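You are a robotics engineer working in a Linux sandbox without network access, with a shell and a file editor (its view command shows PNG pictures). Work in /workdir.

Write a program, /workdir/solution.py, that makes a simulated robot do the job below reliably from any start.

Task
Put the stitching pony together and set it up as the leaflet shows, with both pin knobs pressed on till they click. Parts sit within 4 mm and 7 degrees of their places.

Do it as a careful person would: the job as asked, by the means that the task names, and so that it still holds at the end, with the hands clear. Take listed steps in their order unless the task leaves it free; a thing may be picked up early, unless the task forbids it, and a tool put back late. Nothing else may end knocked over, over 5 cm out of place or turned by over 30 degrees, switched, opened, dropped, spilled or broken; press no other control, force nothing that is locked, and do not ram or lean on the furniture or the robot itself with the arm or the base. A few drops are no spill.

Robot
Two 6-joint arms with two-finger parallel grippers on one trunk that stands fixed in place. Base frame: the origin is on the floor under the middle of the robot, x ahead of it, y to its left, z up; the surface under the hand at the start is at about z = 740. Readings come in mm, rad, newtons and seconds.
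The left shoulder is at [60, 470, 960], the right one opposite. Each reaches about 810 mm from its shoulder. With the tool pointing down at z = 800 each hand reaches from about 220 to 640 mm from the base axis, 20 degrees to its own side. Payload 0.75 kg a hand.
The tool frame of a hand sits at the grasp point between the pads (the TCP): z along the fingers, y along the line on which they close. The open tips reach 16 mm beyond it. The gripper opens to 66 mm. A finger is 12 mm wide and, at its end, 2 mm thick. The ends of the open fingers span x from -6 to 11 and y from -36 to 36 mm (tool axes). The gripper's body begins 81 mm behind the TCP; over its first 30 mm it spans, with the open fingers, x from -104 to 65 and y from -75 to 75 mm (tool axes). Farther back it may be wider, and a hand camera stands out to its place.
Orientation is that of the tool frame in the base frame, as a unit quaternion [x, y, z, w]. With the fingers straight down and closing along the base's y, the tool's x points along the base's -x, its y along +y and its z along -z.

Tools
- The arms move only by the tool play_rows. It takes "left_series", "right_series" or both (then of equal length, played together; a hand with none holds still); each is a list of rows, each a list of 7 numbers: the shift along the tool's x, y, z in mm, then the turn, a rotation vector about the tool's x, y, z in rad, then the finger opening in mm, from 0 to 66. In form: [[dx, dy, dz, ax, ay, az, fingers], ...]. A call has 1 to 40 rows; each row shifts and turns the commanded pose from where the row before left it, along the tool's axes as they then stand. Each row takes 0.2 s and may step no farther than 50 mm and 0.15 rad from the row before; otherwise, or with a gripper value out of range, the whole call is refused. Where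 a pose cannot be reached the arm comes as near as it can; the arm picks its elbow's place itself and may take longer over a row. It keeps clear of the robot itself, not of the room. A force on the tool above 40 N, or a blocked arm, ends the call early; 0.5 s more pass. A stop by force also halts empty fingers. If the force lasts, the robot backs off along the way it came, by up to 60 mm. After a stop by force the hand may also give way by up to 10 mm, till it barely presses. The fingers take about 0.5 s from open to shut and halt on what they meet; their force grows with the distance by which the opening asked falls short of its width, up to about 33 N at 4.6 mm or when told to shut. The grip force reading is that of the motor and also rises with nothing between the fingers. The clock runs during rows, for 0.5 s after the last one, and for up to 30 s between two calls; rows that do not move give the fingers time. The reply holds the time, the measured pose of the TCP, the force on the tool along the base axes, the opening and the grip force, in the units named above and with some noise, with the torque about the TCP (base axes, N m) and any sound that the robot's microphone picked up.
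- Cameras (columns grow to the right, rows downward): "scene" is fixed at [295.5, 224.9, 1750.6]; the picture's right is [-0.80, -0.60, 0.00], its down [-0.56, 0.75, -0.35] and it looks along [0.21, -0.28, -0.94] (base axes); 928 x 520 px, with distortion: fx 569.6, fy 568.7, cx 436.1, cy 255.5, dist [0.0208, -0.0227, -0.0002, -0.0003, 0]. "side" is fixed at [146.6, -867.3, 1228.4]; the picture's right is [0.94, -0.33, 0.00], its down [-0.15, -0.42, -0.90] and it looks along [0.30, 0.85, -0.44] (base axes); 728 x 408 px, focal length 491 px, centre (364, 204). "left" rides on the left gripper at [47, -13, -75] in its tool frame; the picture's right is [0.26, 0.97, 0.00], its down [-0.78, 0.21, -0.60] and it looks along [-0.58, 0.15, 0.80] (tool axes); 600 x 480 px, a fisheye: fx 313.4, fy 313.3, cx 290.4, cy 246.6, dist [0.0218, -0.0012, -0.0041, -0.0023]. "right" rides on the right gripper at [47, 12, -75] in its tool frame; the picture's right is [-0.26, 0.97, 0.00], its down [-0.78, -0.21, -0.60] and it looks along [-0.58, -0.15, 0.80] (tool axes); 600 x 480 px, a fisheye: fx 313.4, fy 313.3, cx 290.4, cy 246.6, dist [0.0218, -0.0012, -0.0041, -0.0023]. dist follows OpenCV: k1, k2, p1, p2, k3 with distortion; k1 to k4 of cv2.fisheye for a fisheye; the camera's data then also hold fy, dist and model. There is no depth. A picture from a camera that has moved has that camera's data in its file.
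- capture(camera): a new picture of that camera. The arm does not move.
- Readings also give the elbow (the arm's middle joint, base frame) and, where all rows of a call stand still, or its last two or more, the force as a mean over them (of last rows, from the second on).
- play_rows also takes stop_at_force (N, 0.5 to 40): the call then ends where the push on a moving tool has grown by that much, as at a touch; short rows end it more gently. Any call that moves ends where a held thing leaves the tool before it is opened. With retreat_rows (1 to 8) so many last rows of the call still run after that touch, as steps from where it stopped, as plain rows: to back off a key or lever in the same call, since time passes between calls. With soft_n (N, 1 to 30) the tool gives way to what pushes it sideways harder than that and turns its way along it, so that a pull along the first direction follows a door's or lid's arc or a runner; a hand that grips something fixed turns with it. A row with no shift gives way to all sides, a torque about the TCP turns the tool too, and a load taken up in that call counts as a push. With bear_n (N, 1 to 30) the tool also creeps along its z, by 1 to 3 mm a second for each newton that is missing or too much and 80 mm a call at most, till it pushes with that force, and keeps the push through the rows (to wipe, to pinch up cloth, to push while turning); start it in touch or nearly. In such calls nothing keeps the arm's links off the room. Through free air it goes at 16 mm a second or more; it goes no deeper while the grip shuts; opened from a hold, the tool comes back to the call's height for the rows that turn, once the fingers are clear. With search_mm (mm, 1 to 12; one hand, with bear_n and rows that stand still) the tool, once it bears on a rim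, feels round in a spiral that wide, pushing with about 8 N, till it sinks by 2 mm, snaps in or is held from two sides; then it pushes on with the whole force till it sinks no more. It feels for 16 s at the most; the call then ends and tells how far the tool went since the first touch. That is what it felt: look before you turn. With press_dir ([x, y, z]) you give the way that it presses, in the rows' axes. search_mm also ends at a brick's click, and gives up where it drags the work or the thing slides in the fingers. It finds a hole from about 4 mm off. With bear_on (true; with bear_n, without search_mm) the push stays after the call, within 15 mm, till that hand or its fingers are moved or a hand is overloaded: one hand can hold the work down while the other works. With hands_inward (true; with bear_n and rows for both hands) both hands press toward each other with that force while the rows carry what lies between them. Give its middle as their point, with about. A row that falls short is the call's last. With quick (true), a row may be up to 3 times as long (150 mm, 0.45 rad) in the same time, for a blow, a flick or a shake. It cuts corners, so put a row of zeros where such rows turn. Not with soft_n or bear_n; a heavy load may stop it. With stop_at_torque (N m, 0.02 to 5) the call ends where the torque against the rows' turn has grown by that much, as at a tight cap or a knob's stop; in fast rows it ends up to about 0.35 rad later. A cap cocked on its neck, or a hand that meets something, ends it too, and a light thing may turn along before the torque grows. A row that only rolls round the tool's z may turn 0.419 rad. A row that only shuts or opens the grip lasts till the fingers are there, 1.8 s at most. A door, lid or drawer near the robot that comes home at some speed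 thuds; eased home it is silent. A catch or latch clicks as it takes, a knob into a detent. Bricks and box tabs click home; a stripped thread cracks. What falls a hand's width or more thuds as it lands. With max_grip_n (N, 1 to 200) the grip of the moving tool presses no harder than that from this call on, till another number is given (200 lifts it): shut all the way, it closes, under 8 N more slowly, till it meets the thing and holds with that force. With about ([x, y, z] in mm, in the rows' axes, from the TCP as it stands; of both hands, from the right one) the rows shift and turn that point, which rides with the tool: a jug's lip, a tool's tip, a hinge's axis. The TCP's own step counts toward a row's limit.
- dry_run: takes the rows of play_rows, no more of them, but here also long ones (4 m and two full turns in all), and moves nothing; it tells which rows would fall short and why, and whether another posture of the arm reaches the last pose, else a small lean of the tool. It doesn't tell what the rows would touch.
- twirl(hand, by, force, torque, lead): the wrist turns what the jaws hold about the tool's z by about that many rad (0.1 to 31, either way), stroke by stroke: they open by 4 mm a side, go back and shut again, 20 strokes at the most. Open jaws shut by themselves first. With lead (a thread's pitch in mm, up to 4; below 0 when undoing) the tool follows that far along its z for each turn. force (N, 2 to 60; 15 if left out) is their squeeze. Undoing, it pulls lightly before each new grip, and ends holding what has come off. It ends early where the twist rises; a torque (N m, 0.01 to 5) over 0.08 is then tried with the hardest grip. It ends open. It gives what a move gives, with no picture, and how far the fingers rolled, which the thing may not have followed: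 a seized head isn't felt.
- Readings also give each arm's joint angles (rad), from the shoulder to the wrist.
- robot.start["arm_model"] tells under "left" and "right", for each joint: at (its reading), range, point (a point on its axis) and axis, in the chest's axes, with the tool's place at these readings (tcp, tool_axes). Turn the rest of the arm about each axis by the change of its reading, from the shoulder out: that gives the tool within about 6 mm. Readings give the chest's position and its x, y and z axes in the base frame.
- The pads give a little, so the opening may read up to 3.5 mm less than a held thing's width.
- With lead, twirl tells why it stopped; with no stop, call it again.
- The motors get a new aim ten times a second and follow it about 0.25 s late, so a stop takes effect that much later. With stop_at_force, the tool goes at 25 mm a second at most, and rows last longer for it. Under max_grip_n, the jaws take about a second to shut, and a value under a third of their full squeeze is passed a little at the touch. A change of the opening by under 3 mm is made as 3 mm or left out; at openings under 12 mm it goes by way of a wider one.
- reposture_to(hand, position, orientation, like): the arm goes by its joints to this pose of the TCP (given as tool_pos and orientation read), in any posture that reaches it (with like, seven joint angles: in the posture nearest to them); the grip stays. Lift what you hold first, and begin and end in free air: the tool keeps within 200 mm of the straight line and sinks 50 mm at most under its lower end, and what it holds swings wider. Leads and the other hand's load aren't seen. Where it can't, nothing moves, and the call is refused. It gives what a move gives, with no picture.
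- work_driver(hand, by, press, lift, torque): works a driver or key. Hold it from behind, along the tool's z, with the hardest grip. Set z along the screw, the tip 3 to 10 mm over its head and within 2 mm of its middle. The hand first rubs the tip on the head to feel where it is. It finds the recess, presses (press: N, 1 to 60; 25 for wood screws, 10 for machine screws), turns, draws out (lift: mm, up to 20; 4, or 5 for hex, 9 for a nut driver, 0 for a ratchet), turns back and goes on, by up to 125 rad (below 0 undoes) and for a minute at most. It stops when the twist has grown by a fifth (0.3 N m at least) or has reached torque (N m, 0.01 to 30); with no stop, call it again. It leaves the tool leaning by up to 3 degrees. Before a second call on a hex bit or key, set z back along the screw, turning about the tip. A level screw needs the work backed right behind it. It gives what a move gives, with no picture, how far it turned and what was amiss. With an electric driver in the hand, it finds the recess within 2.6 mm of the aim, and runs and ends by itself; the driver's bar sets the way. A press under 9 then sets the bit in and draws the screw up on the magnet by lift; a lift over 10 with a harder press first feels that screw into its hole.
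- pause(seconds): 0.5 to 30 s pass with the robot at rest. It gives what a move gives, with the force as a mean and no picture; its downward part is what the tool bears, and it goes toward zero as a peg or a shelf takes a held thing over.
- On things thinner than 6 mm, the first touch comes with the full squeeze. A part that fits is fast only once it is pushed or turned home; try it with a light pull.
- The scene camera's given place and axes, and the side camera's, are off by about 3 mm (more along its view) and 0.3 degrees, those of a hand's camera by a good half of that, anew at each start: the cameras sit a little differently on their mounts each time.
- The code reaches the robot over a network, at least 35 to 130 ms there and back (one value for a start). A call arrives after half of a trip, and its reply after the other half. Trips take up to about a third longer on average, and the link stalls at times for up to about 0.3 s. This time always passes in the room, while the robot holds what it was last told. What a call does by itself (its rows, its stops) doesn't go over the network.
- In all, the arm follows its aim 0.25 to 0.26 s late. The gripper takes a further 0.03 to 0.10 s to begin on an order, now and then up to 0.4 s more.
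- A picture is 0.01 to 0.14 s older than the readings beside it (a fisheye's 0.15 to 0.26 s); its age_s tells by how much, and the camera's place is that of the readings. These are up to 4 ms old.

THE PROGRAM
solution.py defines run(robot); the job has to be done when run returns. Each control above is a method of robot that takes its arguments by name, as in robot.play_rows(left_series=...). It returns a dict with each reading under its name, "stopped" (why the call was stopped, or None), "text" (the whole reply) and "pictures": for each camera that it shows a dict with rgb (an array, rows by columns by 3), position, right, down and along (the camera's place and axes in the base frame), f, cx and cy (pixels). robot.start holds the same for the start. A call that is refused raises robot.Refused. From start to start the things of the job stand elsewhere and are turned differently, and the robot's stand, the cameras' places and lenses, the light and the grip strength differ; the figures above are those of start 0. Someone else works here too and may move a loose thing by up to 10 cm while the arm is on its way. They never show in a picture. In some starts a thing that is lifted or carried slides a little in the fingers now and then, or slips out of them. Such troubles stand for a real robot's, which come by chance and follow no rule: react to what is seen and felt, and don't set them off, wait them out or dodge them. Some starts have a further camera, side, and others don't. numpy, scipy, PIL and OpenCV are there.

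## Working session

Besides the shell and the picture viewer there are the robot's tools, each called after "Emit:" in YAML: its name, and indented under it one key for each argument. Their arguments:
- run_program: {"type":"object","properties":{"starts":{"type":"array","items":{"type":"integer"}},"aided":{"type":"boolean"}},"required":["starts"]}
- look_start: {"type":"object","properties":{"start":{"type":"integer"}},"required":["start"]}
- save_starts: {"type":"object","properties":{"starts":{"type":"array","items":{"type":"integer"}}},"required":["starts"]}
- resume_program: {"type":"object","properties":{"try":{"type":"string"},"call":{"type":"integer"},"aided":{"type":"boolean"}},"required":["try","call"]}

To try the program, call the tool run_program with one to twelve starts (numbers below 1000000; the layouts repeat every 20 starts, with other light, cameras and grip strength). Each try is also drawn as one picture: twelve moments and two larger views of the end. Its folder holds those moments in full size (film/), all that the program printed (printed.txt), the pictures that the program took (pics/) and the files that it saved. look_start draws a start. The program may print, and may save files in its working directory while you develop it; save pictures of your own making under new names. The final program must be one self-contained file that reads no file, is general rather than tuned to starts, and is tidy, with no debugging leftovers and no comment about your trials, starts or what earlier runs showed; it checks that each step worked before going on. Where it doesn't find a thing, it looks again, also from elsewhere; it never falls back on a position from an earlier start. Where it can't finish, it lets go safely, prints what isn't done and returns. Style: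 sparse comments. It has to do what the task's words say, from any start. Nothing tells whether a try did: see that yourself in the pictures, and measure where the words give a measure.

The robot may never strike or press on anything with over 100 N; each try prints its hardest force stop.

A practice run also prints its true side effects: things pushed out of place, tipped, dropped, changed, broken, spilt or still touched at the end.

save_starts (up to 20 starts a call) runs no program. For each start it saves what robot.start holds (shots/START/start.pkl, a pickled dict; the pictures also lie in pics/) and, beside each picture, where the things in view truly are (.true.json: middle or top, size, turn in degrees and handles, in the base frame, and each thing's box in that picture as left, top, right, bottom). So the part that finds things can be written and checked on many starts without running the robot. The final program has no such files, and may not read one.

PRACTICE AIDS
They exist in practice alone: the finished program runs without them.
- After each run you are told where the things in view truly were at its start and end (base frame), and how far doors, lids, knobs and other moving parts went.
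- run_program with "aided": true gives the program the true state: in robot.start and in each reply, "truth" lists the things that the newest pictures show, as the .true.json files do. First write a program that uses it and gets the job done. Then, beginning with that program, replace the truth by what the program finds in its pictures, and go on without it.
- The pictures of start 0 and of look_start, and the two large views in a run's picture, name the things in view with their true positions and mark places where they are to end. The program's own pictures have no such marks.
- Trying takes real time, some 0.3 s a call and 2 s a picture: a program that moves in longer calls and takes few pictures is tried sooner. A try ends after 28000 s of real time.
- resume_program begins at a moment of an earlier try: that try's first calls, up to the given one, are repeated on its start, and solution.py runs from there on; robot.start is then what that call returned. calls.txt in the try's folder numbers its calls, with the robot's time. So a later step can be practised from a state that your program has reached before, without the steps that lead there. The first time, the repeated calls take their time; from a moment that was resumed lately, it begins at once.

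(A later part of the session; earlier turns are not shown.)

View /workdir/runs/056_start217/film.png

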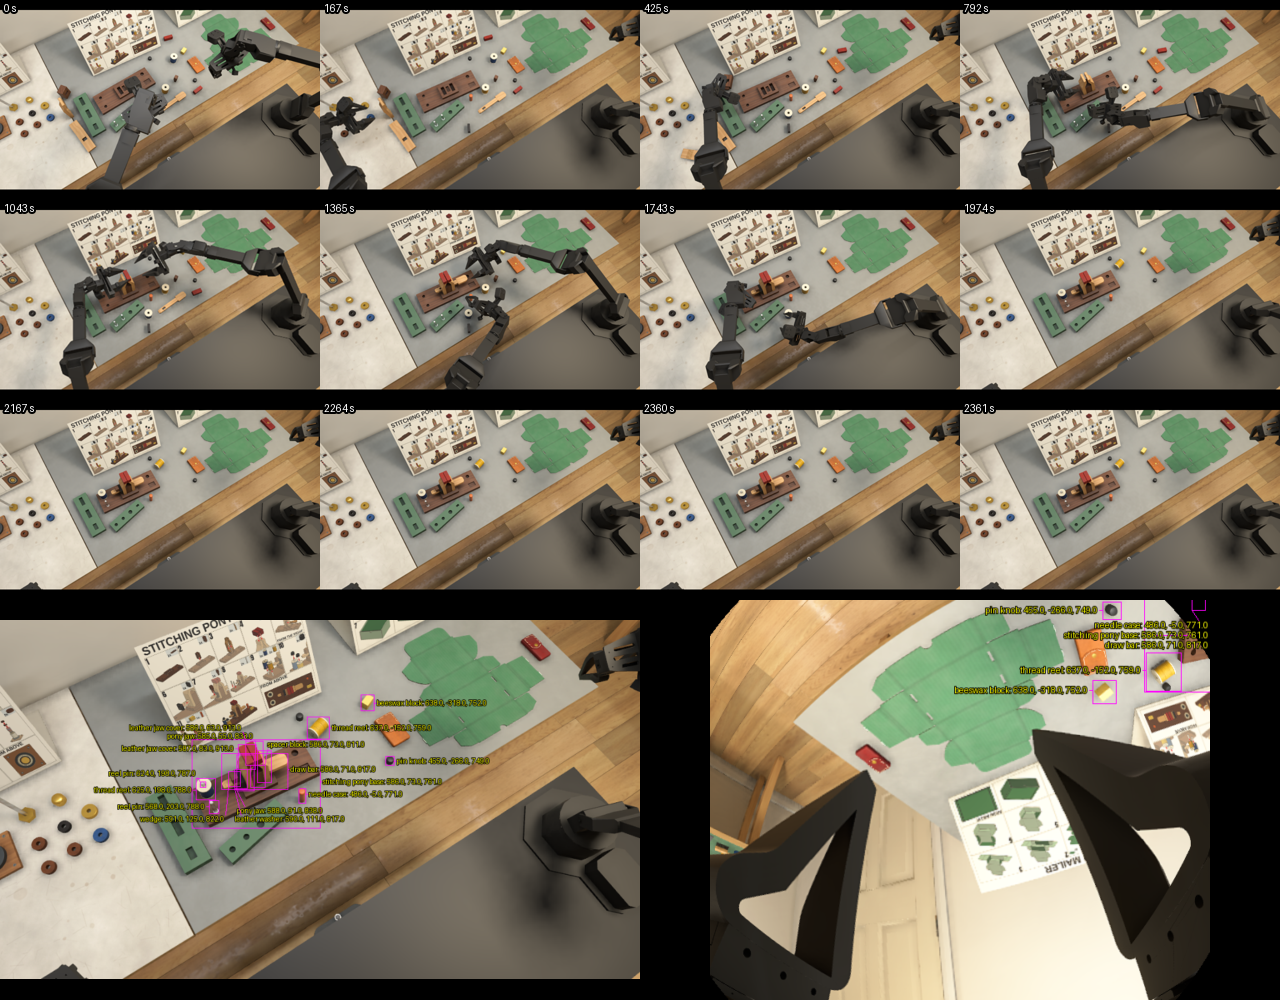

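```bash
cd /workdir; cat src/g_find.py
```

```text
# ---------------------------------------------------------------- finding things

FIELD_LO, FIELD_HI = np.array([215., -640.]), np.array([900., 680.])
CUBE_TURNS = Rotation.create_group('O').as_matrix()


def distinct(kind, Ts, count, gap, turn=np.inf):
    """The numbers of the first poses that differ from all before them."""
    middles, keep = Ts[:, :3, :3] @ kind.shape.middle + Ts[:, :3, 3], []
    for k in range(len(Ts)):
        near = [j for j in keep if norm(middles[j] - middles[k]) < gap]
        if all(turn < 4 and kind.apart(Ts[j], Ts[k])[1] > turn for j in near):
            keep.append(k)
            if len(keep) == count:
                break
    return keep


class Search:
    """Looks for one more thing of a kind in some shots: flat on the table or anyhow, and rather not among strangers."""

    def __init__(self, kind, shots, others, anyhow, upright, strangers):
        self.kind, self.shape, self.others = kind, kind.shape, others
        self.anyhow, self.upright, self.strangers = anyhow and not kind.fixture or kind.leans, upright, strangers
        self.evidence = [Evidence(shot, kind, others) for shot in shots]
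        self.corners = self.shape.hull[::1 + len(self.shape.hull) // 40]
        self.count = int(np.clip(self.shape.area / 90, 130, 700))

    def score(self, Ts, count, evidence=None):
        evidence = evidence or self.evidence
        sunk = TABLE - (Ts[:, 2, :3] @ self.corners.T).min(1) - Ts[:, 2, 3]
        return sum(e.score(Ts, count) for e in evidence) - np.maximum(sunk - 1, 0) * self.shape.area * len(evidence) / 100

    def showing(self, T, count):
        """The evidence of those shots that show most of a thing at T."""
        marks = np.array([e.worth(T) for e in self.evidence])
        return [self.evidence[k] for k in np.argsort(-marks)[:count] if marks[k] > 0]

    def guesses(self, flat, floor, near, reach, count=10):
        shape, size = self.shape, self.shape.radius
        step = np.clip(size / 8, 4, 14)
        rests = self.kind.rests[:1] if self.kind.fixture else self.kind.rests
        levels = np.unique([np.round(apply(T, shape.centre)[2] / 8) * 8 for T in rests]) if flat else [15, 35, 60, 90]
        lo, hi = (FIELD_LO, FIELD_HI) if near is None else (near[:2] - reach, near[:2] + reach)
        spots = grid(np.arange(lo[0], hi[0], step), np.arange(lo[1], hi[1], step), floor + np.array(levels))
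        votes = sum(e.votes(spots) for e in self.evidence)
        cell = np.unique((spots[:, :2] // max(size, 25)), axis=0, return_inverse=True)[1].ravel()
        weight = np.maximum(votes - .2, 0) ** 3
        weight /= np.bincount(cell, weight)[cell] ** .6 + 1e-9
        if not weight.any():
            return np.zeros((0, 4, 4))
        n = 1500 if flat else 2500
        spots = spots[RNG.choice(len(spots), n, p=weight / weight.sum())]
        if flat:
            Ts = poses(0, spin(2, RNG.uniform(0, 2 * np.pi, n))) @ np.array(rests)[RNG.integers(len(rests), size=n)]
        else:
            Ts = poses(0, Rotation.from_quat(RNG.normal(size=(n, 4))).as_matrix())
        anchor = (shape.face[RNG.integers(len(shape.face), size=n)] + shape.centre) / 2
        shift = spots - (Ts[:, :3, :3] @ anchor[:, :, None])[..., 0] - Ts[:, :3, 3]
        Ts[:, :3, 3] += np.c_[shift[:, :2], np.full(n, floor)] if flat else shift
        Ts = Ts[np.argsort(-self.score(Ts, self.count // 3))[:500]]
        return Ts[distinct(self.kind, Ts, count, max(size * .7, 20), np.inf if flat else 1.)]

    def improve(self, Ts, flat, scale=1., evidence=None):
        shift, turn = np.array([1, 1, not flat]) * self.shape.radius / 5, np.array([not flat, not flat, 1.5]) * .25
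        return climb(lambda Us: self.score(Us, self.count, evidence), Ts,
                     lambda Us, s: shake(Us, self.shape.middle, shift, turn, s * scale), 8, 12)

    def lookalikes(self, T):
        """T, and T turned in the ways that leave its outline much the same."""
        size = self.shape.hi - self.shape.lo
        Ts = np.array([T] + [T @ self.kind.about_middle(R) for R in CUBE_TURNS
                             if (np.abs(R) @ size)[size.argmax()] > .55 * size.max()])
        Ts = Ts[distinct(self.kind, Ts, 24, 1e3, .5)]
        return Ts[Ts[:, 2, 2] > .9] if self.kind.fixture else Ts

    def settle(self, T, views=4):
        """The best fit among the poses that look like T, flat on the table or not."""
        evidence, Ts = self.showing(T, views), self.lookalikes(T)
        if not evidence or not len(Ts):
            return None
        shots, middle = [e.shot for e in evidence], self.shape.middle
        flat = np.array([U for U in (resting(self.kind, U, 25, 25) for U in Ts) if U is not None])
        options = list(zip(*self.improve(flat, True, .4, evidence))) if len(flat) else []
        if self.anyhow or not len(flat):
            options += [(U, mark * .97) for U, mark in zip(*self.improve(Ts, False, .4, evidence))]
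        options.sort(key=lambda option: -option[1])
        best = None
        for U, mark in options[:8]:
            if mark < options[0][1] - .3 * abs(options[0][1]):
                break
            for _ in range(2):
                rest = resting(self.kind, U)
                U = U if rest is None else rest
                shift, turn = 2 + self.shape.radius / 30, 1 + 150 / self.shape.radius
                cov = spread_of(U, shift, turn, middle) if rest is None else spread_of(
                    U, (shift, shift, .4), (.3, .3, turn), middle)
                fit = Fit(self.shape, U, cov, shots, self.others)
                U = fit.T
                if rest is not None or resting(self.kind, U) is None:
                    break
            fit.mark = (fit.hits + .5 * fit.inner_hits - .4 * fit.points) * (.93 if rest is None else 1)
            fit.mark *= self.upright if U[2, 2] > .99 else 1
            if best is None or fit.mark > best.mark:
                best = fit
        best.merit = best.share * min(self.contrast(best.T, evidence), self.contrast(best.T, self.evidence) + .3, 1)
        best.merit *= min(best.points / 40, 1) * (1 if self.is_borne(best.T) else .6)
        best.merit -= .2 * ((norm((self.strangers - apply(best.T, middle))[:, :2]) < 10 + self.shape.radius).sum() > 5)
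        return best

    def contrast(self, T, evidence):
        inner, inner_area, outer, outer_area = sum(e.fill(T) for e in evidence)
        return inner / (inner_area + 1e-6) - outer / (outer_area + 1e-6)

    def is_borne(self, T):
        return heights(self.shape, T) < 6 or any(abs(gaps(self.shape, T[None], *body, 7)[0]) < 6 for body in self.others)

    def find(self, near, reach):
        """The best fit among the likeliest places, or None."""
        options, best = [], None
        for flat, floor in ((True, TABLE), (False, TABLE), (True, TABLE + 24))[:3 if self.anyhow else 1]:
            Ts = self.guesses(flat, floor, near, reach)
            if len(Ts):
                options += zip(*self.improve(Ts, flat))
        Ts = np.array([T for T, mark in sorted(options, key=lambda option: -option[1]) if mark > 0]).reshape(-1, 4, 4)
        for T in Ts[distinct(self.kind, Ts, 6, self.shape.radius * .5)]:
            fit = self.settle(T)
            if fit and .25 < fit.merit < .7:
                fit = max(fit, self.settle(fit.T) or fit, key=lambda f: f.merit)
            if fit and (best is None or fit.merit > best.merit):
                best = fit
            if best and best.merit > .7:
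                break
        return best


def find_leaflets(shots, others):
    """Poses of the leaflets that stand behind the work, from the pale border of their paper."""
    t = np.linspace(.04, .96, 14)[:, None]
    low, high, half = np.array([0, 0, 3.]), np.array([147, 0, 263.]), EY * 210
    slope = unit(high - low)
    border = np.vstack([low + half * (2 * t - 1), high + half * (2 * t - 1), low + (high - low) * t + half,
                        low + (high - low) * t - half])
    inward = np.repeat([slope, -slope, -EY, EY], len(t), 0)
    spots = np.float32([border + 4 * inward, border - 5 * inward])
    weight = np.repeat([2, .5, 1, 1], len(t))

    def score(Ts, evidence):
        marks = 0
        for e in evidence:
            X = np.float32(inv(e.shot.pose) @ Ts)
            inside, outside = e.at(spots[:, None] @ X[:, :3, :3].transpose(0, 2, 1) + X[:, None, :3, 3])
            marks = marks + (np.minimum(inside, .6) - outside) * (inside * outside != 0) @ weight
        return marks

    coarse, fine = ([Evidence(shot, LEAFLET, others, blur) for shot in shots] for blur in (2., .8))
    places = grid(np.arange(600, 940, 9), np.arange(-1000, 1000, 30), np.arange(-24, 25, 4) * DEG)
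    Ts = poses(places * [1, 1, 0] + EZ * TABLE, spin(2, places[:, 2]))
    Ts = Ts[np.argsort(-score(Ts, coarse[:3]))[:800]]
    Ts, marks = climb(lambda Us: score(Us, fine), Ts[distinct(LEAFLET, Ts, 40, 40)],
                      lambda Us, s: shake(Us, low, np.array([8, 30, 0]), EZ * .05, s))
    found = []
    for k in distinct(LEAFLET, Ts, 3, 400):
        fit = Fit(LEAFLET.shape, Ts[k], spread_of(Ts[k], (3, 3, 1), (.2, .5, 1)), shots, others)
        fit.mark = marks[k]
        found.append(fit)
    return found


def find_table_edge(shots):
    """The table's front edge, as x at y = 0 and its slope."""
    lines, y = grid(np.arange(150, 420, 2), np.arange(-6, 7) * .01, 0), np.arange(-450, 450, 15.)
    spots = np.stack(np.broadcast_arrays(lines[:, :1] + lines[:, 1:2] * y, y, TABLE), -1)
    marks = sum(np.nan_to_num(shot.bare(spots + a * EX) - shot.bare(spots - a * EX)) for shot in shots for a in (4, 12, 30))
    return lines[marks.sum(1).argmax(), :2]


class Scene(World):
    """The world with the things of the job in it, and the means to find them."""

    def __init__(self, shoulders):
        super().__init__(shoulders)
        self.base, self.rack, self.tray = (self.add(kind) for kind in (BASE, RACK, TRAY))
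        self.parts = [self.add(kind) for kind in (BAR, JAW, JAW, SPACER, COVER, COVER, BLUE_REEL, GOLD_REEL, NEEDLE_CASE,
                                                  WAX, WEDGE, WASHER, KNOB, KNOB, PIN, PIN)]
        self.clutter, self.unsafe = np.zeros((0, 3)), np.zeros((0, 3))

    def revisit(self, shots):
        """Goes through earlier shots, each with the arms as they then stood."""
        now = {hand: (limb.joints.q, limb.width) for hand, limb in self.limbs.items()}
        for shot in shots:
            self.recall(shot.readings)
            shot.refresh()
            yield shot
        self.recall(now)

    def seek(self, thing, shots, near=None, reach=np.inf, anyhow=False, enough=.42, places=()):
        """Searches for a thing, and keeps the best of what it finds, what it had and what shows at the places."""
        others = self.bodies([thing] + [other for other in self.things if other.parent is thing])
        upright, strangers = (1., self.clutter) if thing.upset else (1.25, self.clutter[:0])
        search = Search(thing.kind, shots, others, anyhow, upright, strangers)
        fits = [search.settle(T, 6) for T in [thing.pose] * thing.found + list(places)]
        if not any(fit and fit.merit >= .78 for fit in fits):
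            fits.append(search.find(near, reach))
        best = max((fit for fit in fits if fit), key=lambda fit: fit.merit, default=None)
        thing.merit, thing.found = best.merit if best else 0., False
        if thing.merit > enough:
            thing.put(best.T, None, 2., 60 / thing.shape.radius + 1)
            self.clutter = self.clutter[thing.shape.distance(apply(inv(thing.pose), self.clutter)) > 20]
        return thing.found

    def calibrate(self, shots):
        """Finds the base and the holders, and from them how the arms and cameras truly stand."""
        fixed, fixtures = [shot for shot in shots if shot.name not in HANDS], (self.base, self.rack, self.tray)
        self.edge = find_table_edge(fixed)
        if not any(self.seek(self.base, some, enough=.3) for some in [fixed, fixed] + [[shot] for shot in shots]):
            return False
        for shot in self.revisit(shots):
            if shot.name in HANDS:
                self.fit_fingers(shot)
        for turn in range(5):
            self.base.put(self.base.T, None, 8, 2.5)
            for limb in self.limbs.values():
                limb.forget()
            fits = [self.measure(shot, self.base) for shot in self.revisit(shots)]
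            order = [shots[k] for k in np.argsort([-fit.hits * fit.share ** 6 if fit else 0 for fit in fits])]
            shares = {hand: [] for hand in self.cameras}
            for shot in self.revisit(order):
                fits = [self.track(shot, thing, enough=.68 if turn == 1 else .6) for thing in fixtures if thing.found]
                shares[shot.name] += [fits[0].share] if fits[0] else []
            if turn and all(np.median(shares[hand] or 0) > .78 - .03 * turn for hand in HANDS):
                self.correct(self.base, None, self.base.pose, np.diag([1e2, 1e2, 0, 0, 0, 1e6]))
                return True
            self.edge = find_table_edge(list(self.revisit(shots)))
            for thing in fixtures:
                self.seek(thing, shots, enough=.3 if thing is self.base else .42)
        return False

    def chart(self, shots):
        shots = list(self.revisit(shots))
        fixed = [shot for shot in shots if shot.name not in HANDS]
        if not any(thing.kind is LEAFLET for thing in self.things):
            for fit in find_leaflets(fixed + shots[len(fixed) + 2::3], self.bodies()):
                if fit.share > .35 and fit.mark > 35:
                    self.add(LEAFLET).put(fit.T)
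        coloured = [thing for thing in self.parts if thing.kind is not PIN and not thing.seat]
        for turn in range(3):
            for thing in coloured + [self.rack, self.tray] * (turn == 1):
                if not thing.found or turn == 1 and (thing.kind.leans or thing.merit < .7):
                    self.seek(thing, shots, anyhow=turn == 2, enough=.42 if turn else .55)
        for pin, hole in zip(self.parts[-2:], TRAY_PINS):
            if self.tray.found and not pin.found:
                pin.put(hole, self.tray, .7, 1.5)
        self.map_clutter(shots)

    def map_clutter(self, shots):
        """Marks the spots of the table on which some other thing lies, and those not known to be bare."""
        spots = grid(np.arange(FIELD_LO[0], FIELD_HI[0], 6), np.arange(FIELD_LO[1], FIELD_HI[1], 6), TABLE + 4)
        views, bare, flat = np.zeros((3, len(spots)))
        for shot in shots:
            hidden = np.zeros(shot.bins.shape, np.uint8)
            for shape, T in self.bodies() + shot.blockers:
                silhouette(shot, shot.pose, shape, T, hidden, 1)
            P = apply(inv(shot.pose), spots)
            uv, chance = shot.lens.project(P), shot.bare(spots)
            seen = np.isfinite(chance)
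            seen[seen] = cv2.dilate(hidden, np.ones((5, 5), np.uint8))[tuple(uv[seen, ::-1].astype(int).T)] == 0
            weight = seen * (300 / np.maximum(norm(P), 250))
            views, bare, flat = views + weight, bare + weight * np.nan_to_num(chance), flat + weight * shot.chance(GREEN, uv)
        self.unsafe = spots[bare < .3 * views]
        spots = spots[(bare + flat < .25 * views) & (views > .2) & (self.inset(spots) > 8)]
        self.clutter = spots[KDTree(spots).query_ball_point(spots, 13, return_length=True) > 5]
```

```bash
cd /workdir; cat src/k_look.py
```

```text
# ---------------------------------------------------------------- getting about and looking

TOUR = [((390, 130, 1070), (480, 0), -40), ((320, 120, 1050), (340, 40), 0), ((400, 340, 1060), (430, 300), -90),
        ((520, 230, 1070), (630, 110), 20), ((520, 430, 1040), (500, 170), -120), ((280, 340, 1020), (500, 150), -20)]


class Watcher(Rig):
    def __init__(self, robot):
        super().__init__(robot)
        self.steps = leaflet_steps(self.scene.base)
        self.seats = [seat for step in self.steps for seat in step]

    def room(self, arm, extra=()):
        return Room(self.scene, [arm.held], self.other(arm).limb.solids() + list(extra))

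    def go(self, arm, q):
        """Takes an arm to a posture by a clear way, straight and slowly where it is tight; False if there is none."""
        room, limb, load = self.room(arm), arm.limb, arm.held

        def clearance(Q, limit):
            gap = room.arm_gap(limb, Q, limb.width if load else arm.opening, limit)
            if load:
                gap = np.minimum(gap, room.gap(load.shape, limb.tool_at(Q) @ load.T, limit, [(PLATFORM, pose())]))
            return gap
        if slack(q) < -.04:
            return False
        out, back = (way_out(clearance, limb, end) for end in (arm.q, q))
        for margin in (24, 12, 5):
            corners = route(clearance, limb, out[-1], back[-1], margin)
            if corners:
                note('  way', arm.hand, len(out), margin, len(corners), len(back))
                if len(out) > 1:
                    arm.follow(out[1:])
                arm.travel(corners, (.7 if load else 1) * (.6 if margin < 20 else 1))
                if len(back) > 1:
                    arm.follow(back[-2::-1], 2)
                return True
        return False

    def spread(self, arm, opening):
        """Sets the empty fingers to an opening, after drawing back as far as that needs."""
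        if abs(opening - arm.opening) > 1:
            Q, room = np.array([arm.q] + retreats(arm.limb, arm.q)), self.room(arm)
            gap = np.min([room.arm_gap(arm.limb, Q, width, 9) for width in np.linspace(arm.opening, opening, 5)], 0)
            if gap[0] < 7 and not any(self.go(arm, q) for q in Q[gap >= 7]):
                raise Trouble('no room to move the %s fingers' % arm.hand)
            arm.opening = opening

    def reach(self, arm, T):
        if not self.go(arm, arm.posture(T)):
            if not self.other(arm).pushing:
                self.park(self.other(arm))
            if not self.go(arm, arm.posture(T)):
                raise Trouble('no clear way for the %s arm' % arm.hand)

    def park(self, *arms):
        for arm in arms or list(self.arms.values()) * 2:
            if np.abs(arm.q - PARK[arm.hand]).max() > .1 and self.go(arm, PARK[arm.hand]):
                arm.synchronise()

    def tour(self, raised=0.):
        """Pictures of the whole table, from the fixed cameras and from both hands."""
        self.park()
        shots = [self.shoot(name) for name in self.fixed_cameras]
        for arm in (arm for arm in self.arms.values() if not arm.held):
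            side = np.array([1, 1 if arm.hand == 'left' else -1, 1])
            self.spread(arm, OPEN)
            for eye, target, heading in TOUR:
                Ts = arm.limb.gazes(np.r_[target, TABLE] * side, eye * side + EZ * raised, np.arange(36) * np.pi / 18)[0]
                Q = arm.limb.posture(Ts)
                q = Q[np.argmax(-Ts[:, :3, 0] @ (rz(heading * DEG)[:, 0] * side) - 10 * (slack(Q) < 0))]
                if self.room(arm).arm_gap(arm.limb, q[None], OPEN, 25)[0] > 20 and self.go(arm, q):
                    shots.append(self.shoot(arm.hand))
            self.park(arm)
        return shots

    def survey(self):
        self.synchronise()
        for arm in sorted(self.arms.values(), key=lambda arm: -arm.tool[2, 3]):
            arm.travel([arm.posture(shifted(arm.tool, EZ * max(0, 1010 - arm.tool[2, 3]))), PARK[arm.hand]])
        for raised in (0, 30, 60):
            shots = self.tour(raised)
            if self.scene.calibrate(shots):
                self.scene.chart(shots)
                return True
        return False

    def look(self, name, things, shot=None, sure=()):
        """Takes a picture and follows the things in it; gives those that were seen."""
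        shot, seen = shot or self.shoot(name), []
        for thing in dict.fromkeys(things):
            note(before := thing.pose)
            fit = self.scene.track(shot, thing, thing.mishaps()[:1 if thing in sure else None])
            note('    look', name, thing.kind.name, fit and (fit.good, np.trace(np.atleast_2d(fit.extra)[:3, :3]) ** .5, fit.share, int(fit.points), fit.surprise), between(before, thing.pose) * np.repeat([1, 1 / DEG], 3))
            seen += [thing] if fit and fit.good else []
            if thing is self.scene.base and fit and fit.share < np.interp(fit.points, (40, 120), (.22, .4), left=0):
                thing.lose()
                raise Trouble('the base has moved')
        note(shot)
        return seen

    def watch(self, cameras, things):
        """Follows things with several cameras; what one has seen, the next only refines."""
        seen = []
        for name in cameras:
            seen += self.look(name, things, sure=seen)
        return seen

    def peer(self, arm, watched, things=(), keep_off=(), **wishes):
        """Brings an empty hand to where its camera sees the watched points; False if it can't."""
        if arm.held:
            return False
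        self.spread(arm, OPEN)
        blockers = self.scene.bodies(things) + self.other(arm).limb.solids()
        places = vantages(self.room(arm, keep_off), arm.limb, watched, blockers, **wishes)
        return any(self.go(arm, q) for q in itertools.islice(places, 4))

    def nearest(self, spot):
        return sorted(self.arms.values(), key=lambda arm: norm(arm.limb.origin - spot))

    def examine(self, thing, arm=None, near=None, views=1):
        """Has a hand look at a thing from nearby, from other sides if need be; None if that shows nothing sure."""
        arm, sight, seen, marks = arm or self.nearest(thing.middle)[0], None, 0, []
        self.park(self.other(arm))
        for _ in range(views + 1):
            if seen < views and self.peer(arm, apply(thing.pose, thing.shape.face[:16]), [thing], across=sight, near=near):
                shot = self.shoot(arm.hand)
                seen += thing in self.look(arm.hand, [self.scene.base, thing.parent or thing, thing], shot)
                self.scene.try_reversed(shot, thing)
                marks.append(self.scene.presence(shot, thing))
                sight = unit(thing.middle - shot.pose[:3, 3])
        return True if seen else False if np.isfinite(marks).any() and np.nanmax(marks) < .4 else None

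    def confirm(self, thing, arm=None, **wishes):
        """Examines a thing, and gives it up for lost if it isn't seen; one that sat right only if it is clearly gone."""
        there = self.examine(thing, arm, **wishes)
        if there is False or not (there or thing.searches or thing.seat and thing.seat.settled is not None):
            thing.lose()
        return thing.found

    def glance(self):
        """Checks in the fixed pictures that things are still where they were."""
        shots = [self.shoot(name) for name in self.fixed_cameras]
        for thing in [self.scene.base, self.scene.rack, self.scene.tray] + self.scene.parts:
            marks = [self.scene.presence(shot, thing) for shot in shots if thing.found]
            if np.isfinite(marks).any() and np.nanmax(marks) < .3 and not thing.doubted:
                note('MISSING', thing.kind.name, marks)
                thing.doubted = True
                if thing.kind.fixture:
                    thing.lose()
                    return self.find_again(thing)
                self.confirm(thing)

    def find_again(self, thing):
        """Searches for a thing in its seats and round where it last was, and then all over the table."""
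        scene, last, heading = self.scene, thing.middle, thing.pose[:3, 0]
        places = [seat.place() for seat in self.seats if seat.kind is thing.kind and not seat.thing and thing.upset]
        self.park()
        shots = [self.shoot(name) for name in self.fixed_cameras]
        hint = scene.seek(thing, shots, last, 140, True, .3, places) or scene.seek(thing, shots, anyhow=True, enough=.45)
        spot, thing.found, sight = thing.middle if hint else np.r_[last[:2], TABLE + 20], False, None
        note('HINT', thing.kind.name, hint, thing.merit, spot)
        for arm in self.nearest(spot)[:1] * 2 + self.nearest(spot)[1:]:
            self.park(self.other(arm))
            unknown = [(UNKNOWN, pose(np.r_[spot[:2], TABLE]))]
            if self.peer(arm, spot + grid((-25, 25), (-25, 25), 0), keep_off=unknown, across=sight, far=1.3):
                shots.append(self.shoot(arm.hand))
                self.look(arm.hand, [scene.base] * scene.base.found, shots[-1])
                sight = unit(spot - shots[-1].pose[:3, 3])
        thing.found = hint
        if not scene.seek(thing, shots, spot, 140, True, .5, places):
            note('TOUR', thing.kind.name, thing.merit)
            shots += self.tour(20)
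            any(scene.seek(thing, shots, *how) for how in (
                (None, np.inf, False, .62), (last, 140, True, .42), (None, np.inf, True, .55), (last, 220, True, .33),
                (None, np.inf, True, .4)))
        if thing.found and thing.kind.fixture and thing.pose[:3, 0] @ heading < -.5:
            thing.put(thing.pose @ thing.kind.about_middle(rz(np.pi)), None, 3, 2)
        note('FOUND', thing.kind.name, thing.found, thing.merit, thing.middle, thing.pose[2, :3])
        thing.searches += 1
```

```bash
cd /workdir; cat src/z_main.py
```

```text
# ---------------------------------------------------------------- the job

class Job(Worker):
    def __init__(self, robot):
        super().__init__(robot)
        self.surveyed, self.inspected, self.current, self.vetted = False, False, self.seats[0], {}

    def loose(self):
        return [thing for thing in self.scene.parts if thing.found and not thing.seat]

    def load(self):
        return [seat.thing for seat in self.seats if seat.thing]

    def lying_on(self, thing):
        lifts = poses(np.outer([0, 6, 14, 28], EZ), np.tile(np.eye(3), (4, 1, 1))) @ thing.pose
        clear = {other: gaps(thing.shape, lifts, other.shape, other.pose, 1) for other in self.loose() if other is not thing}
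        return [other for other, gap in clear.items() if gap.min() < min(gap[0], 0) - 2]

    def start_station(self, thing, room, grasps=None):
        way, within = EZ * 30, None
        for seat in self.seats:
            left, aside, tilt = seat.gauge(thing.pose)
            if seat.kind is thing.kind and not seat.thing and -5 < left < seat.travel and aside < 6 and tilt < 15 * DEG:
                way, within = seat.outward * (seat.travel + 10 - left), seat
        station = Station(self.scene, thing.kind, thing.pose, room, way, seat=within, grasps=grasps)
        for G in thing.shunned:
            D = inv(G) @ thing.kind.alike[:, None] @ station.grasps.T
            turned = 3 - np.trace(D[..., :3, :3], axis1=2, axis2=3)
            station.cost += 4 * np.exp(-(norm(D[..., :3, 3]) / 15) ** 2 - 4 * turned)
        return station

    def seat_stations(self, kind, room):
        return [seat_station(self.scene, seat, room, short, seat.charge + (short and 3 + short / 15))
                for seat in self.seats if seat.kind is kind and not seat.thing for short in (0, *seat.shorts)]

    def before(self, kind, siblings=False):
        """The empty seats that are filled before the turn of a kind."""
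        turn = next(k for k, step in enumerate(self.steps) if any(seat.kind is kind for seat in step))
        turn += siblings and len(self.steps[turn]) > 1
        return [seat for step in self.steps[:turn] for seat in step if not seat.thing]

    def future(self, thing, siblings=False, cleared=True):
        """The room as it will be when a thing's turn comes."""
        earlier = self.before(thing.kind)
        gone = [other for other in self.loose() if cleared and any(seat.kind is other.kind for seat in earlier)]
        drift = [(seat.kind.shape, shifted(seat.place(), d)) for seat in earlier if siblings
                 and seat.kind in (JAW, COVER, BAR) for d in grid((-12, 12), (-15, 15), 0)]
        return Room(self.scene, [thing] + gone, drift, self.before(thing.kind, siblings))

    def awkwardness(self, wants, T):
        """How hard each seat or loose part is to get at with the base at T; the draw bar has to be taken as it lies."""
        def price(seat, short):
            filled = [other for other in self.before(seat.kind, True) if other is not seat]
            station = seat_station(self.scene, seat, Room(self.scene, self.loose(), filled=filled), short)
            if seat.kind is BAR:
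                station.cost += 9 * (heights(PALM, pose(EZ * TABLE) @ BAR.alike[:, None] @ station.grasps.T).max(0) < 6)
            return station.price() + short / 8
        base, marks = self.scene.base, np.full(len(wants), 20.)
        stands, base.T = base.T, T
        for k, want in enumerate(wants):
            for short in (0, *want.shorts) if want in self.seats else ():
                if marks[k] > 3 + short / 8:
                    marks[k] = min(marks[k], price(want, short))
            for frail in (False, True) if want in self.scene.parts else ():
                station = self.start_station(want, Room(self.scene, [want]), all_grasps(want.kind, frail))
                marks[k] = min(marks[k], station.price())
        base.T = stands
        return marks

    def drags(self, room, radii):
        """Ways to drag the base by its mortises or, from afar, by a wall of the plinth, as (end pose, move)."""
        base, ways = self.scene.base, spin(2, np.arange(8) * np.pi / 4)[:, :, 0]
        steps = np.unique(np.multiply.outer(radii, ways).reshape(-1, 3), axis=0)
        start = Station(self.scene, BASE_BY_MORTISES, base.T, room, EZ * 5, 4.)
        if not start.best():
            start = Station(self.scene, BASE_BY_WALL, base.T, room, EZ * 5, 4.)
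        for step, turn in itertools.product(steps, (0, -8, 8, -16, 16)) if start.best() else ():
            T = shifted(base.T, step) @ pose(R=rz(turn * DEG))
            if keeps_clear(base, room, np.array([blend(base.T, T, t) for t in (.3, .6, 1.1)])).all():
                end = Station(self.scene, start.kind, T, room, EZ * 5, 4.)
                for hops in filter(None, [chain(start, [end], most=1)]):
                    yield T, functools.partial(self.fetch, base, hops[0])

    def base_pushes(self, room):
        """Ways to push the base with the fingertips, clear of what stands on it, as (end pose, move)."""
        base, built = self.scene.base, Room(self.scene, [self.scene.base])
        ways = [(arm, *way) for arm in self.arms.values() for way in zip(*nudges(base, room, arm.limb))]
        ways = [way for way in sorted(ways, key=lambda way: way[3])
                if built.arm_gap(way[0].limb, way[0].posture(way[1])[None], NUDGE_OPENING, 12)[0] > min(1 + len(self.load()), 10)]
        for k in distinct(BASE, np.array([way[4] for way in ways]).reshape(-1, 4, 4), 40, 15, 4 * DEG):
            arm, tool, shift, _, end = ways[k]
            yield end, functools.partial(self.nudge, arm, base, tool, shift, end)

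    def bring_base(self, *hemmed):
        """Moves the base, no farther than need be, if it hems a part in or its seats are hard to reach; False if it stays."""
        base, load = self.scene.base, self.load()
        if base.nudged > 6 or load and not hemmed:
            return False
        room, wants = Room(self.scene, [base] + load), [seat for seat in self.seats if not seat.thing] + list(hemmed)
        marks, chosen = self.awkwardness(wants, base.T), None
        note('  BASE', marks)
        hard = list(itertools.compress(wants, marks > 4))
        for ways in [self.drags(room, radii) for radii in ((0, 20, 40), (70, 100)) if not load] + [self.base_pushes(room)]:
            ways = list(ways) if marks.max() > 8 else []
            ways.sort(key=lambda way: self.awkwardness(hard, way[0]).sum() + np.dot(BASE.apart(way[0], base.T), (.01, 1)))
            for T, move in ways[:6]:
                there = self.awkwardness(wants, T)
                if there.sum() < marks.sum() - 3 and (not hemmed or there[-1] < marks[-1] - 1):
                    marks, chosen = there, move
                    note('DRAG', T[:3, 3] - base.T[:3, 3], between(base.T, T)[5] / DEG, marks)
        if chosen:
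            base.nudged += 1
            chosen()
        return bool(chosen)

    def plan(self, thing, direct=True):
        """Hops that take a thing to a seat; if not direct, the first ends where it can wait for its turn."""
        start = self.start_station(thing, Room(self.scene, [thing]))
        goals = self.seat_stations(thing.kind, self.future(thing))
        if self.lying_on(thing) or not start.best():
            return None
        hops, relays = direct and chain(start, goals, most=1, ceiling=9), []
        for _ in range(3):
            if not hops or hops[0].cost > 25:
                room = self.future(thing, not direct, False)
                relays += relay_stations(start, room) + rack_stations(self.scene, thing.kind, room)
                hops = chain(start, goals, relays, direct=direct)
        return hops

    def rank(self, seats):
        """Charges each of the seats for how much harder, once filled, it makes the others to get at."""
        def price(seat, *filled):
            return min(seat_station(self.scene, seat, Room(self.scene, self.loose(), filled=filled)).price(), 20)
        harms = [sum(price(other, seat) - price(other) for other in seats if other is not seat and not other.kind.turned)
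                 for seat in seats]
        for seat, harm in zip(seats, harms):
            seat.charge = 3 * (harm - min(harms))

    def fill(self, seats):
        """Makes one move toward filling one of the seats."""
        self.rank(seats)
        things = [thing for thing in self.scene.parts if not thing.seat and any(seat.kind is thing.kind for seat in seats)]
        plans = [(self.plan(thing), thing) for thing in things if thing.found]
        hops, thing = min(plans, key=lambda plan: plan[0][0].cost if plan[0] else np.inf, default=(None, None))
        if hops:
            note('PLAN', thing.kind.name, [hop.hand for hop in hops], hops[0].cost, 'grasp', hops[0].grasp[:3, 3], hops[0].grasp[:3, 2], hops[0].width, hops[-1].end.short)
            return self.fetch(thing, hops[0])
        for thing in things:
            if not thing.found and thing.searches < 4:
                return self.find_again(thing)
        found = [thing for thing in things if thing.found]
        if not any(self.free(thing) for thing in found) and not any(self.shuffle(thing) for thing in found):
            for thing in found:
                thing.lose()
            raise Trouble('no way to place the %s' % things[0].kind.name)

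    def prepare(self):
        """Makes one move toward getting within reach what would be out of it later; False if none is needed."""
        for thing in [self.scene.base] + self.loose():
            if thing not in self.vetted or has_moved(thing, self.vetted[thing], 10, 15):
                if self.bring_base() if thing is self.scene.base else self.bring_part(thing):
                    return True
                self.vetted[thing] = thing.T
        return False

    def bring_part(self, thing):
        """Makes one move toward getting a part out of where the pony will hem it in; False if it stays."""
        later = self.start_station(thing, self.future(thing, True)).price()
        if later < 6:
            return False
        now = self.start_station(thing, Room(self.scene, [thing])).price()
        note('  VET', thing.kind.name, thing.middle, now, later)
        return (np.isinf(later) or now < later - 2) and self.stage(thing)

    def stage(self, thing, depth=2):
        """Makes one move toward putting a thing where it can wait for its turn; False if there is none."""
        hops = self.plan(thing, direct=False)
        if not hops:
            return depth > 0 and self.free(thing, depth - 1)
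        note('STAGE', thing.kind.name, [hop.hand for hop in hops], hops[0].cost, hops[0].end.T[:3, 3])
        self.fetch(thing, hops[0])
        return True

    def free(self, thing, depth=1):
        """Makes one move toward a thing becoming fit to be picked up; False if there is none."""
        if self.lying_on(thing):
            return any(self.stage(other, depth) for other in self.lying_on(thing))
        if self.start_station(thing, Room(self.scene, [thing])).price() < 4 or thing.nudged > 7:
            return False
        near = [other for other in self.loose() if other is not thing and norm(other.middle - thing.middle) < 260]

        def start(frail, *gone):
            return self.start_station(thing, Room(self.scene, [thing, *gone]), all_grasps(thing.kind, frail))
        for frail, bearable in ((False, 9), (True, 16)):
            station = start(frail)
            note('  FRAIL', thing.kind.name, frail, station.price())
            if frail and station.price() < bearable:
                return self.shuffle(thing, station.grasps)
            if start(frail, *near).price() < min(bearable, station.price() - 1):
                near.sort(key=lambda other: (start(frail, other).price(), norm(other.middle - thing.middle)))
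                if any(self.stage(other, 0) for other in near[:2]):
                    return True
        return self.draw_near(thing) or start(True, self.scene.base, *self.load()).price() < 16 and self.bring_base(thing)

    def shuffle(self, thing, grasps=None):
        """Picks a thing up only to set it down elsewhere, a round one upright if it can; False if it can't."""
        start = self.start_station(thing, Room(self.scene, [thing]), grasps)
        if thing.nudged > 7 or self.lying_on(thing) or not start.best():
            return False
        thing.nudged += 1
        hops = thing.kind.turned and chain(start, relay_stations(start, start.room), most=1)
        note('  SHUFFLE', thing.kind.name, hops and hops[0].cost)
        self.fetch(thing, hops[0] if hops else Hop(start, None, *start.best(), 0.))
        return True

    def pushes(self, thing, room, grasps, so_far):
        """Series of pushes, one longer than that so far, as (mark, effort, first push, end pose)."""
        _, spent, first, T = so_far
        stands, thing.T = thing.T, T
        ways = [(arm, *way) for arm in self.arms.values() for way in zip(*nudges(thing, room, arm.limb))]
        thing.T = stands
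        for arm, tool, shift, cost, end in ways:
            effort = spent + 1 + cost / 3 + norm(shift) / 80 + RNG.uniform(0, .5)
            strayed = shifted(end, 6 * unit(tool[:3, 2] * [1, 1, 0]))
            remote = min(overreach(limb.origin, strayed @ grasps).min(initial=200) for limb in self.scene.limbs.values())
            yield max(remote, -40) / 6 + effort, effort, first or (arm, thing, tool, shift, end), strayed

    def draw_near(self, thing):
        """Makes the first of a few pushes that bring a thing to where it is easier to pick up; False if it can't."""
        if not self.confirm(thing):
            return True
        thing.attach(None)
        room, grasps = Room(self.scene, [thing]), (thing.kind.alike[:, None] @ all_grasps(thing.kind).T).reshape(-1, 4, 4)
        grasps = RNG.permutation(grasps[(thing.pose @ grasps)[:, 2, 2] < -.6])[:200]
        leads, rated = [(0., 0., None, thing.T)] * 3, []
        for _ in range(4):
            series = sorted((way for lead in leads for way in self.pushes(thing, room, grasps, lead)), key=lambda way: way[0])
            ends = np.array([way[3] for way in series]).reshape(-1, 4, 4)
            rated += [(series[k][0] + min(Station(self.scene, thing.kind, ends[k], room).price(), 16) / 2, series[k][2])
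                      for k in distinct(thing.kind, ends, 20, 8, 6 * DEG)]
            leads = [series[k] for k in distinct(thing.kind, ends, 8, 25, 15 * DEG)]
            if not rated or min(mark for mark, _ in rated) < -1:
                break
        if rated:
            mark, push = min(rated, key=lambda option: option[0])
            note('NUDGE', thing.kind.name, push[0].hand, thing.middle, push[3], push[2][:3, 2], push[2][2, 3], mark, _, apply(push[4], thing.shape.middle), thing.kind.apart(push[4], thing.pose)[1] / DEG)
            self.nudge(*push)
        return bool(rated)

    def is_home(self, seat):
        left, aside, tilt = seat.gauge(seat.thing.pose)
        shift, turn = (2.5, 4.5) if seat.mends < 2 else (3.8, 6.5)
        return seat.locked or seat.clicked and np.hypot(left, aside) < shift and tilt < turn * DEG

    def mend(self, seat):
        """Makes one move toward a part sitting right; one that did so before is first looked for where it sat."""
        thing = seat.thing
        seat.mends += 1
        if seat.mends > 12:
            raise Trouble('the %s does not sit right' % thing.kind.name)
        if seat.settled is not None:
            thing.put(seat.settled, thing.parent, 1, 1)
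        there, seat.settled = self.confirm(thing, views=2), None
        if there and not self.is_home(seat):
            left, aside, tilt = seat.gauge(thing.pose)
            note('MEND', thing.kind.name, left, aside, tilt / DEG)
            held_fast = any(other.host is seat and other.thing for other in self.seats)
            within = aside < 4.5 + left / 20 and tilt < 14 * DEG and left < seat.travel
            if seat.kind is KNOB and within and left < 1 and seat.mends > 2:
                seat.clicked = True
            elif seat.kind is WEDGE and within and seat.mends % 3 == 0:
                self.shove(self.seats[self.seats.index(seat) - 1])
            elif seat.kind is WASHER and seat.key.thing:
                self.shove(seat.key)
            elif held_fast or within and (seat.mends % 4 or seat.kind is WEDGE):
                self.shove(seat)
                self.confirm(thing)
            else:
                thing.unseat()

    def advance(self):
        """Makes one more move of the job; False when nothing is left."""
        if not self.surveyed:
            self.surveyed = self.survey()
            return self.surveyed
        if not self.scene.base.found:
            self.find_again(self.scene.base)
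            return self.scene.base.searches < 4 or self.scene.base.found
        for arm in self.arms.values():
            if arm.held:
                self.deliver(arm)
                return True
        self.glance()
        for thing in self.scene.things:
            if not thing.found and not thing.searches:
                self.find_again(thing)
        for step in self.steps:
            for seat in step:
                if seat.thing and not self.is_home(seat):
                    self.current, self.inspected = seat, False
                    self.mend(seat)
                    return True
                seat.settled = seat.thing and seat.thing.T
            seats = [seat for seat in step if not seat.thing]
            if seats:
                self.current, self.inspected = seats[0], False
                if not self.prepare():
                    self.fill(seats)
                return True
        if not self.inspected:
            self.inspect()
            self.inspected = True
            return True
        return False

    def inspect(self):
        """Looks the finished pony over from several sides."""
        base, seen = self.scene.base, set()
        for x, z in ((-128, 60), (-40, 80), (0, 160), (110, 50)):
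            spot = apply(base.pose, (x, 0, z))
            arm = self.nearest(spot)[0]
            self.park(self.other(arm))
            if self.peer(arm, spot + grid((-15, 15), (-15, 15), 25), self.scene.parts):
                seen.update(self.look(arm.hand, [base] + [seat.thing for seat in self.seats]))
        for thing in self.scene.parts:
            note('FINAL', thing.kind.name, thing in seen, np.array(thing.seat.gauge(thing.pose)) * [1, 1, 1 / DEG])
            if thing not in seen:
                self.examine(thing)

    def work(self):
        shaken = False
        for _ in range(240):
            try:
                if shaken:
                    shaken = False
                    self.recover()
                if not self.advance():
                    break
            except Exception as trouble:
                note('TROUBLE', trouble)
                shaken = True
                self.current.troubles += 1
                if self.current.troubles > 7:
                    print('Giving up:', trouble)
                    break
        self.finish()

    def finish(self):
        try:
            self.recover()
            for arm in self.arms.values():
                if arm.held:
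                    arm.goal = None
                    self.deliver(arm)
            self.park()
        except Exception as trouble:
            print('Could not clear away:', trouble)
        undone = [seat.kind.name for seat in self.seats if not (seat.thing and self.is_home(seat))]
        print('Not done: ' + ', '.join(undone) if undone else 'The stitching pony is set up.')


def run(robot):
    cv2.setNumThreads(1)
    Job(robot).work()
```

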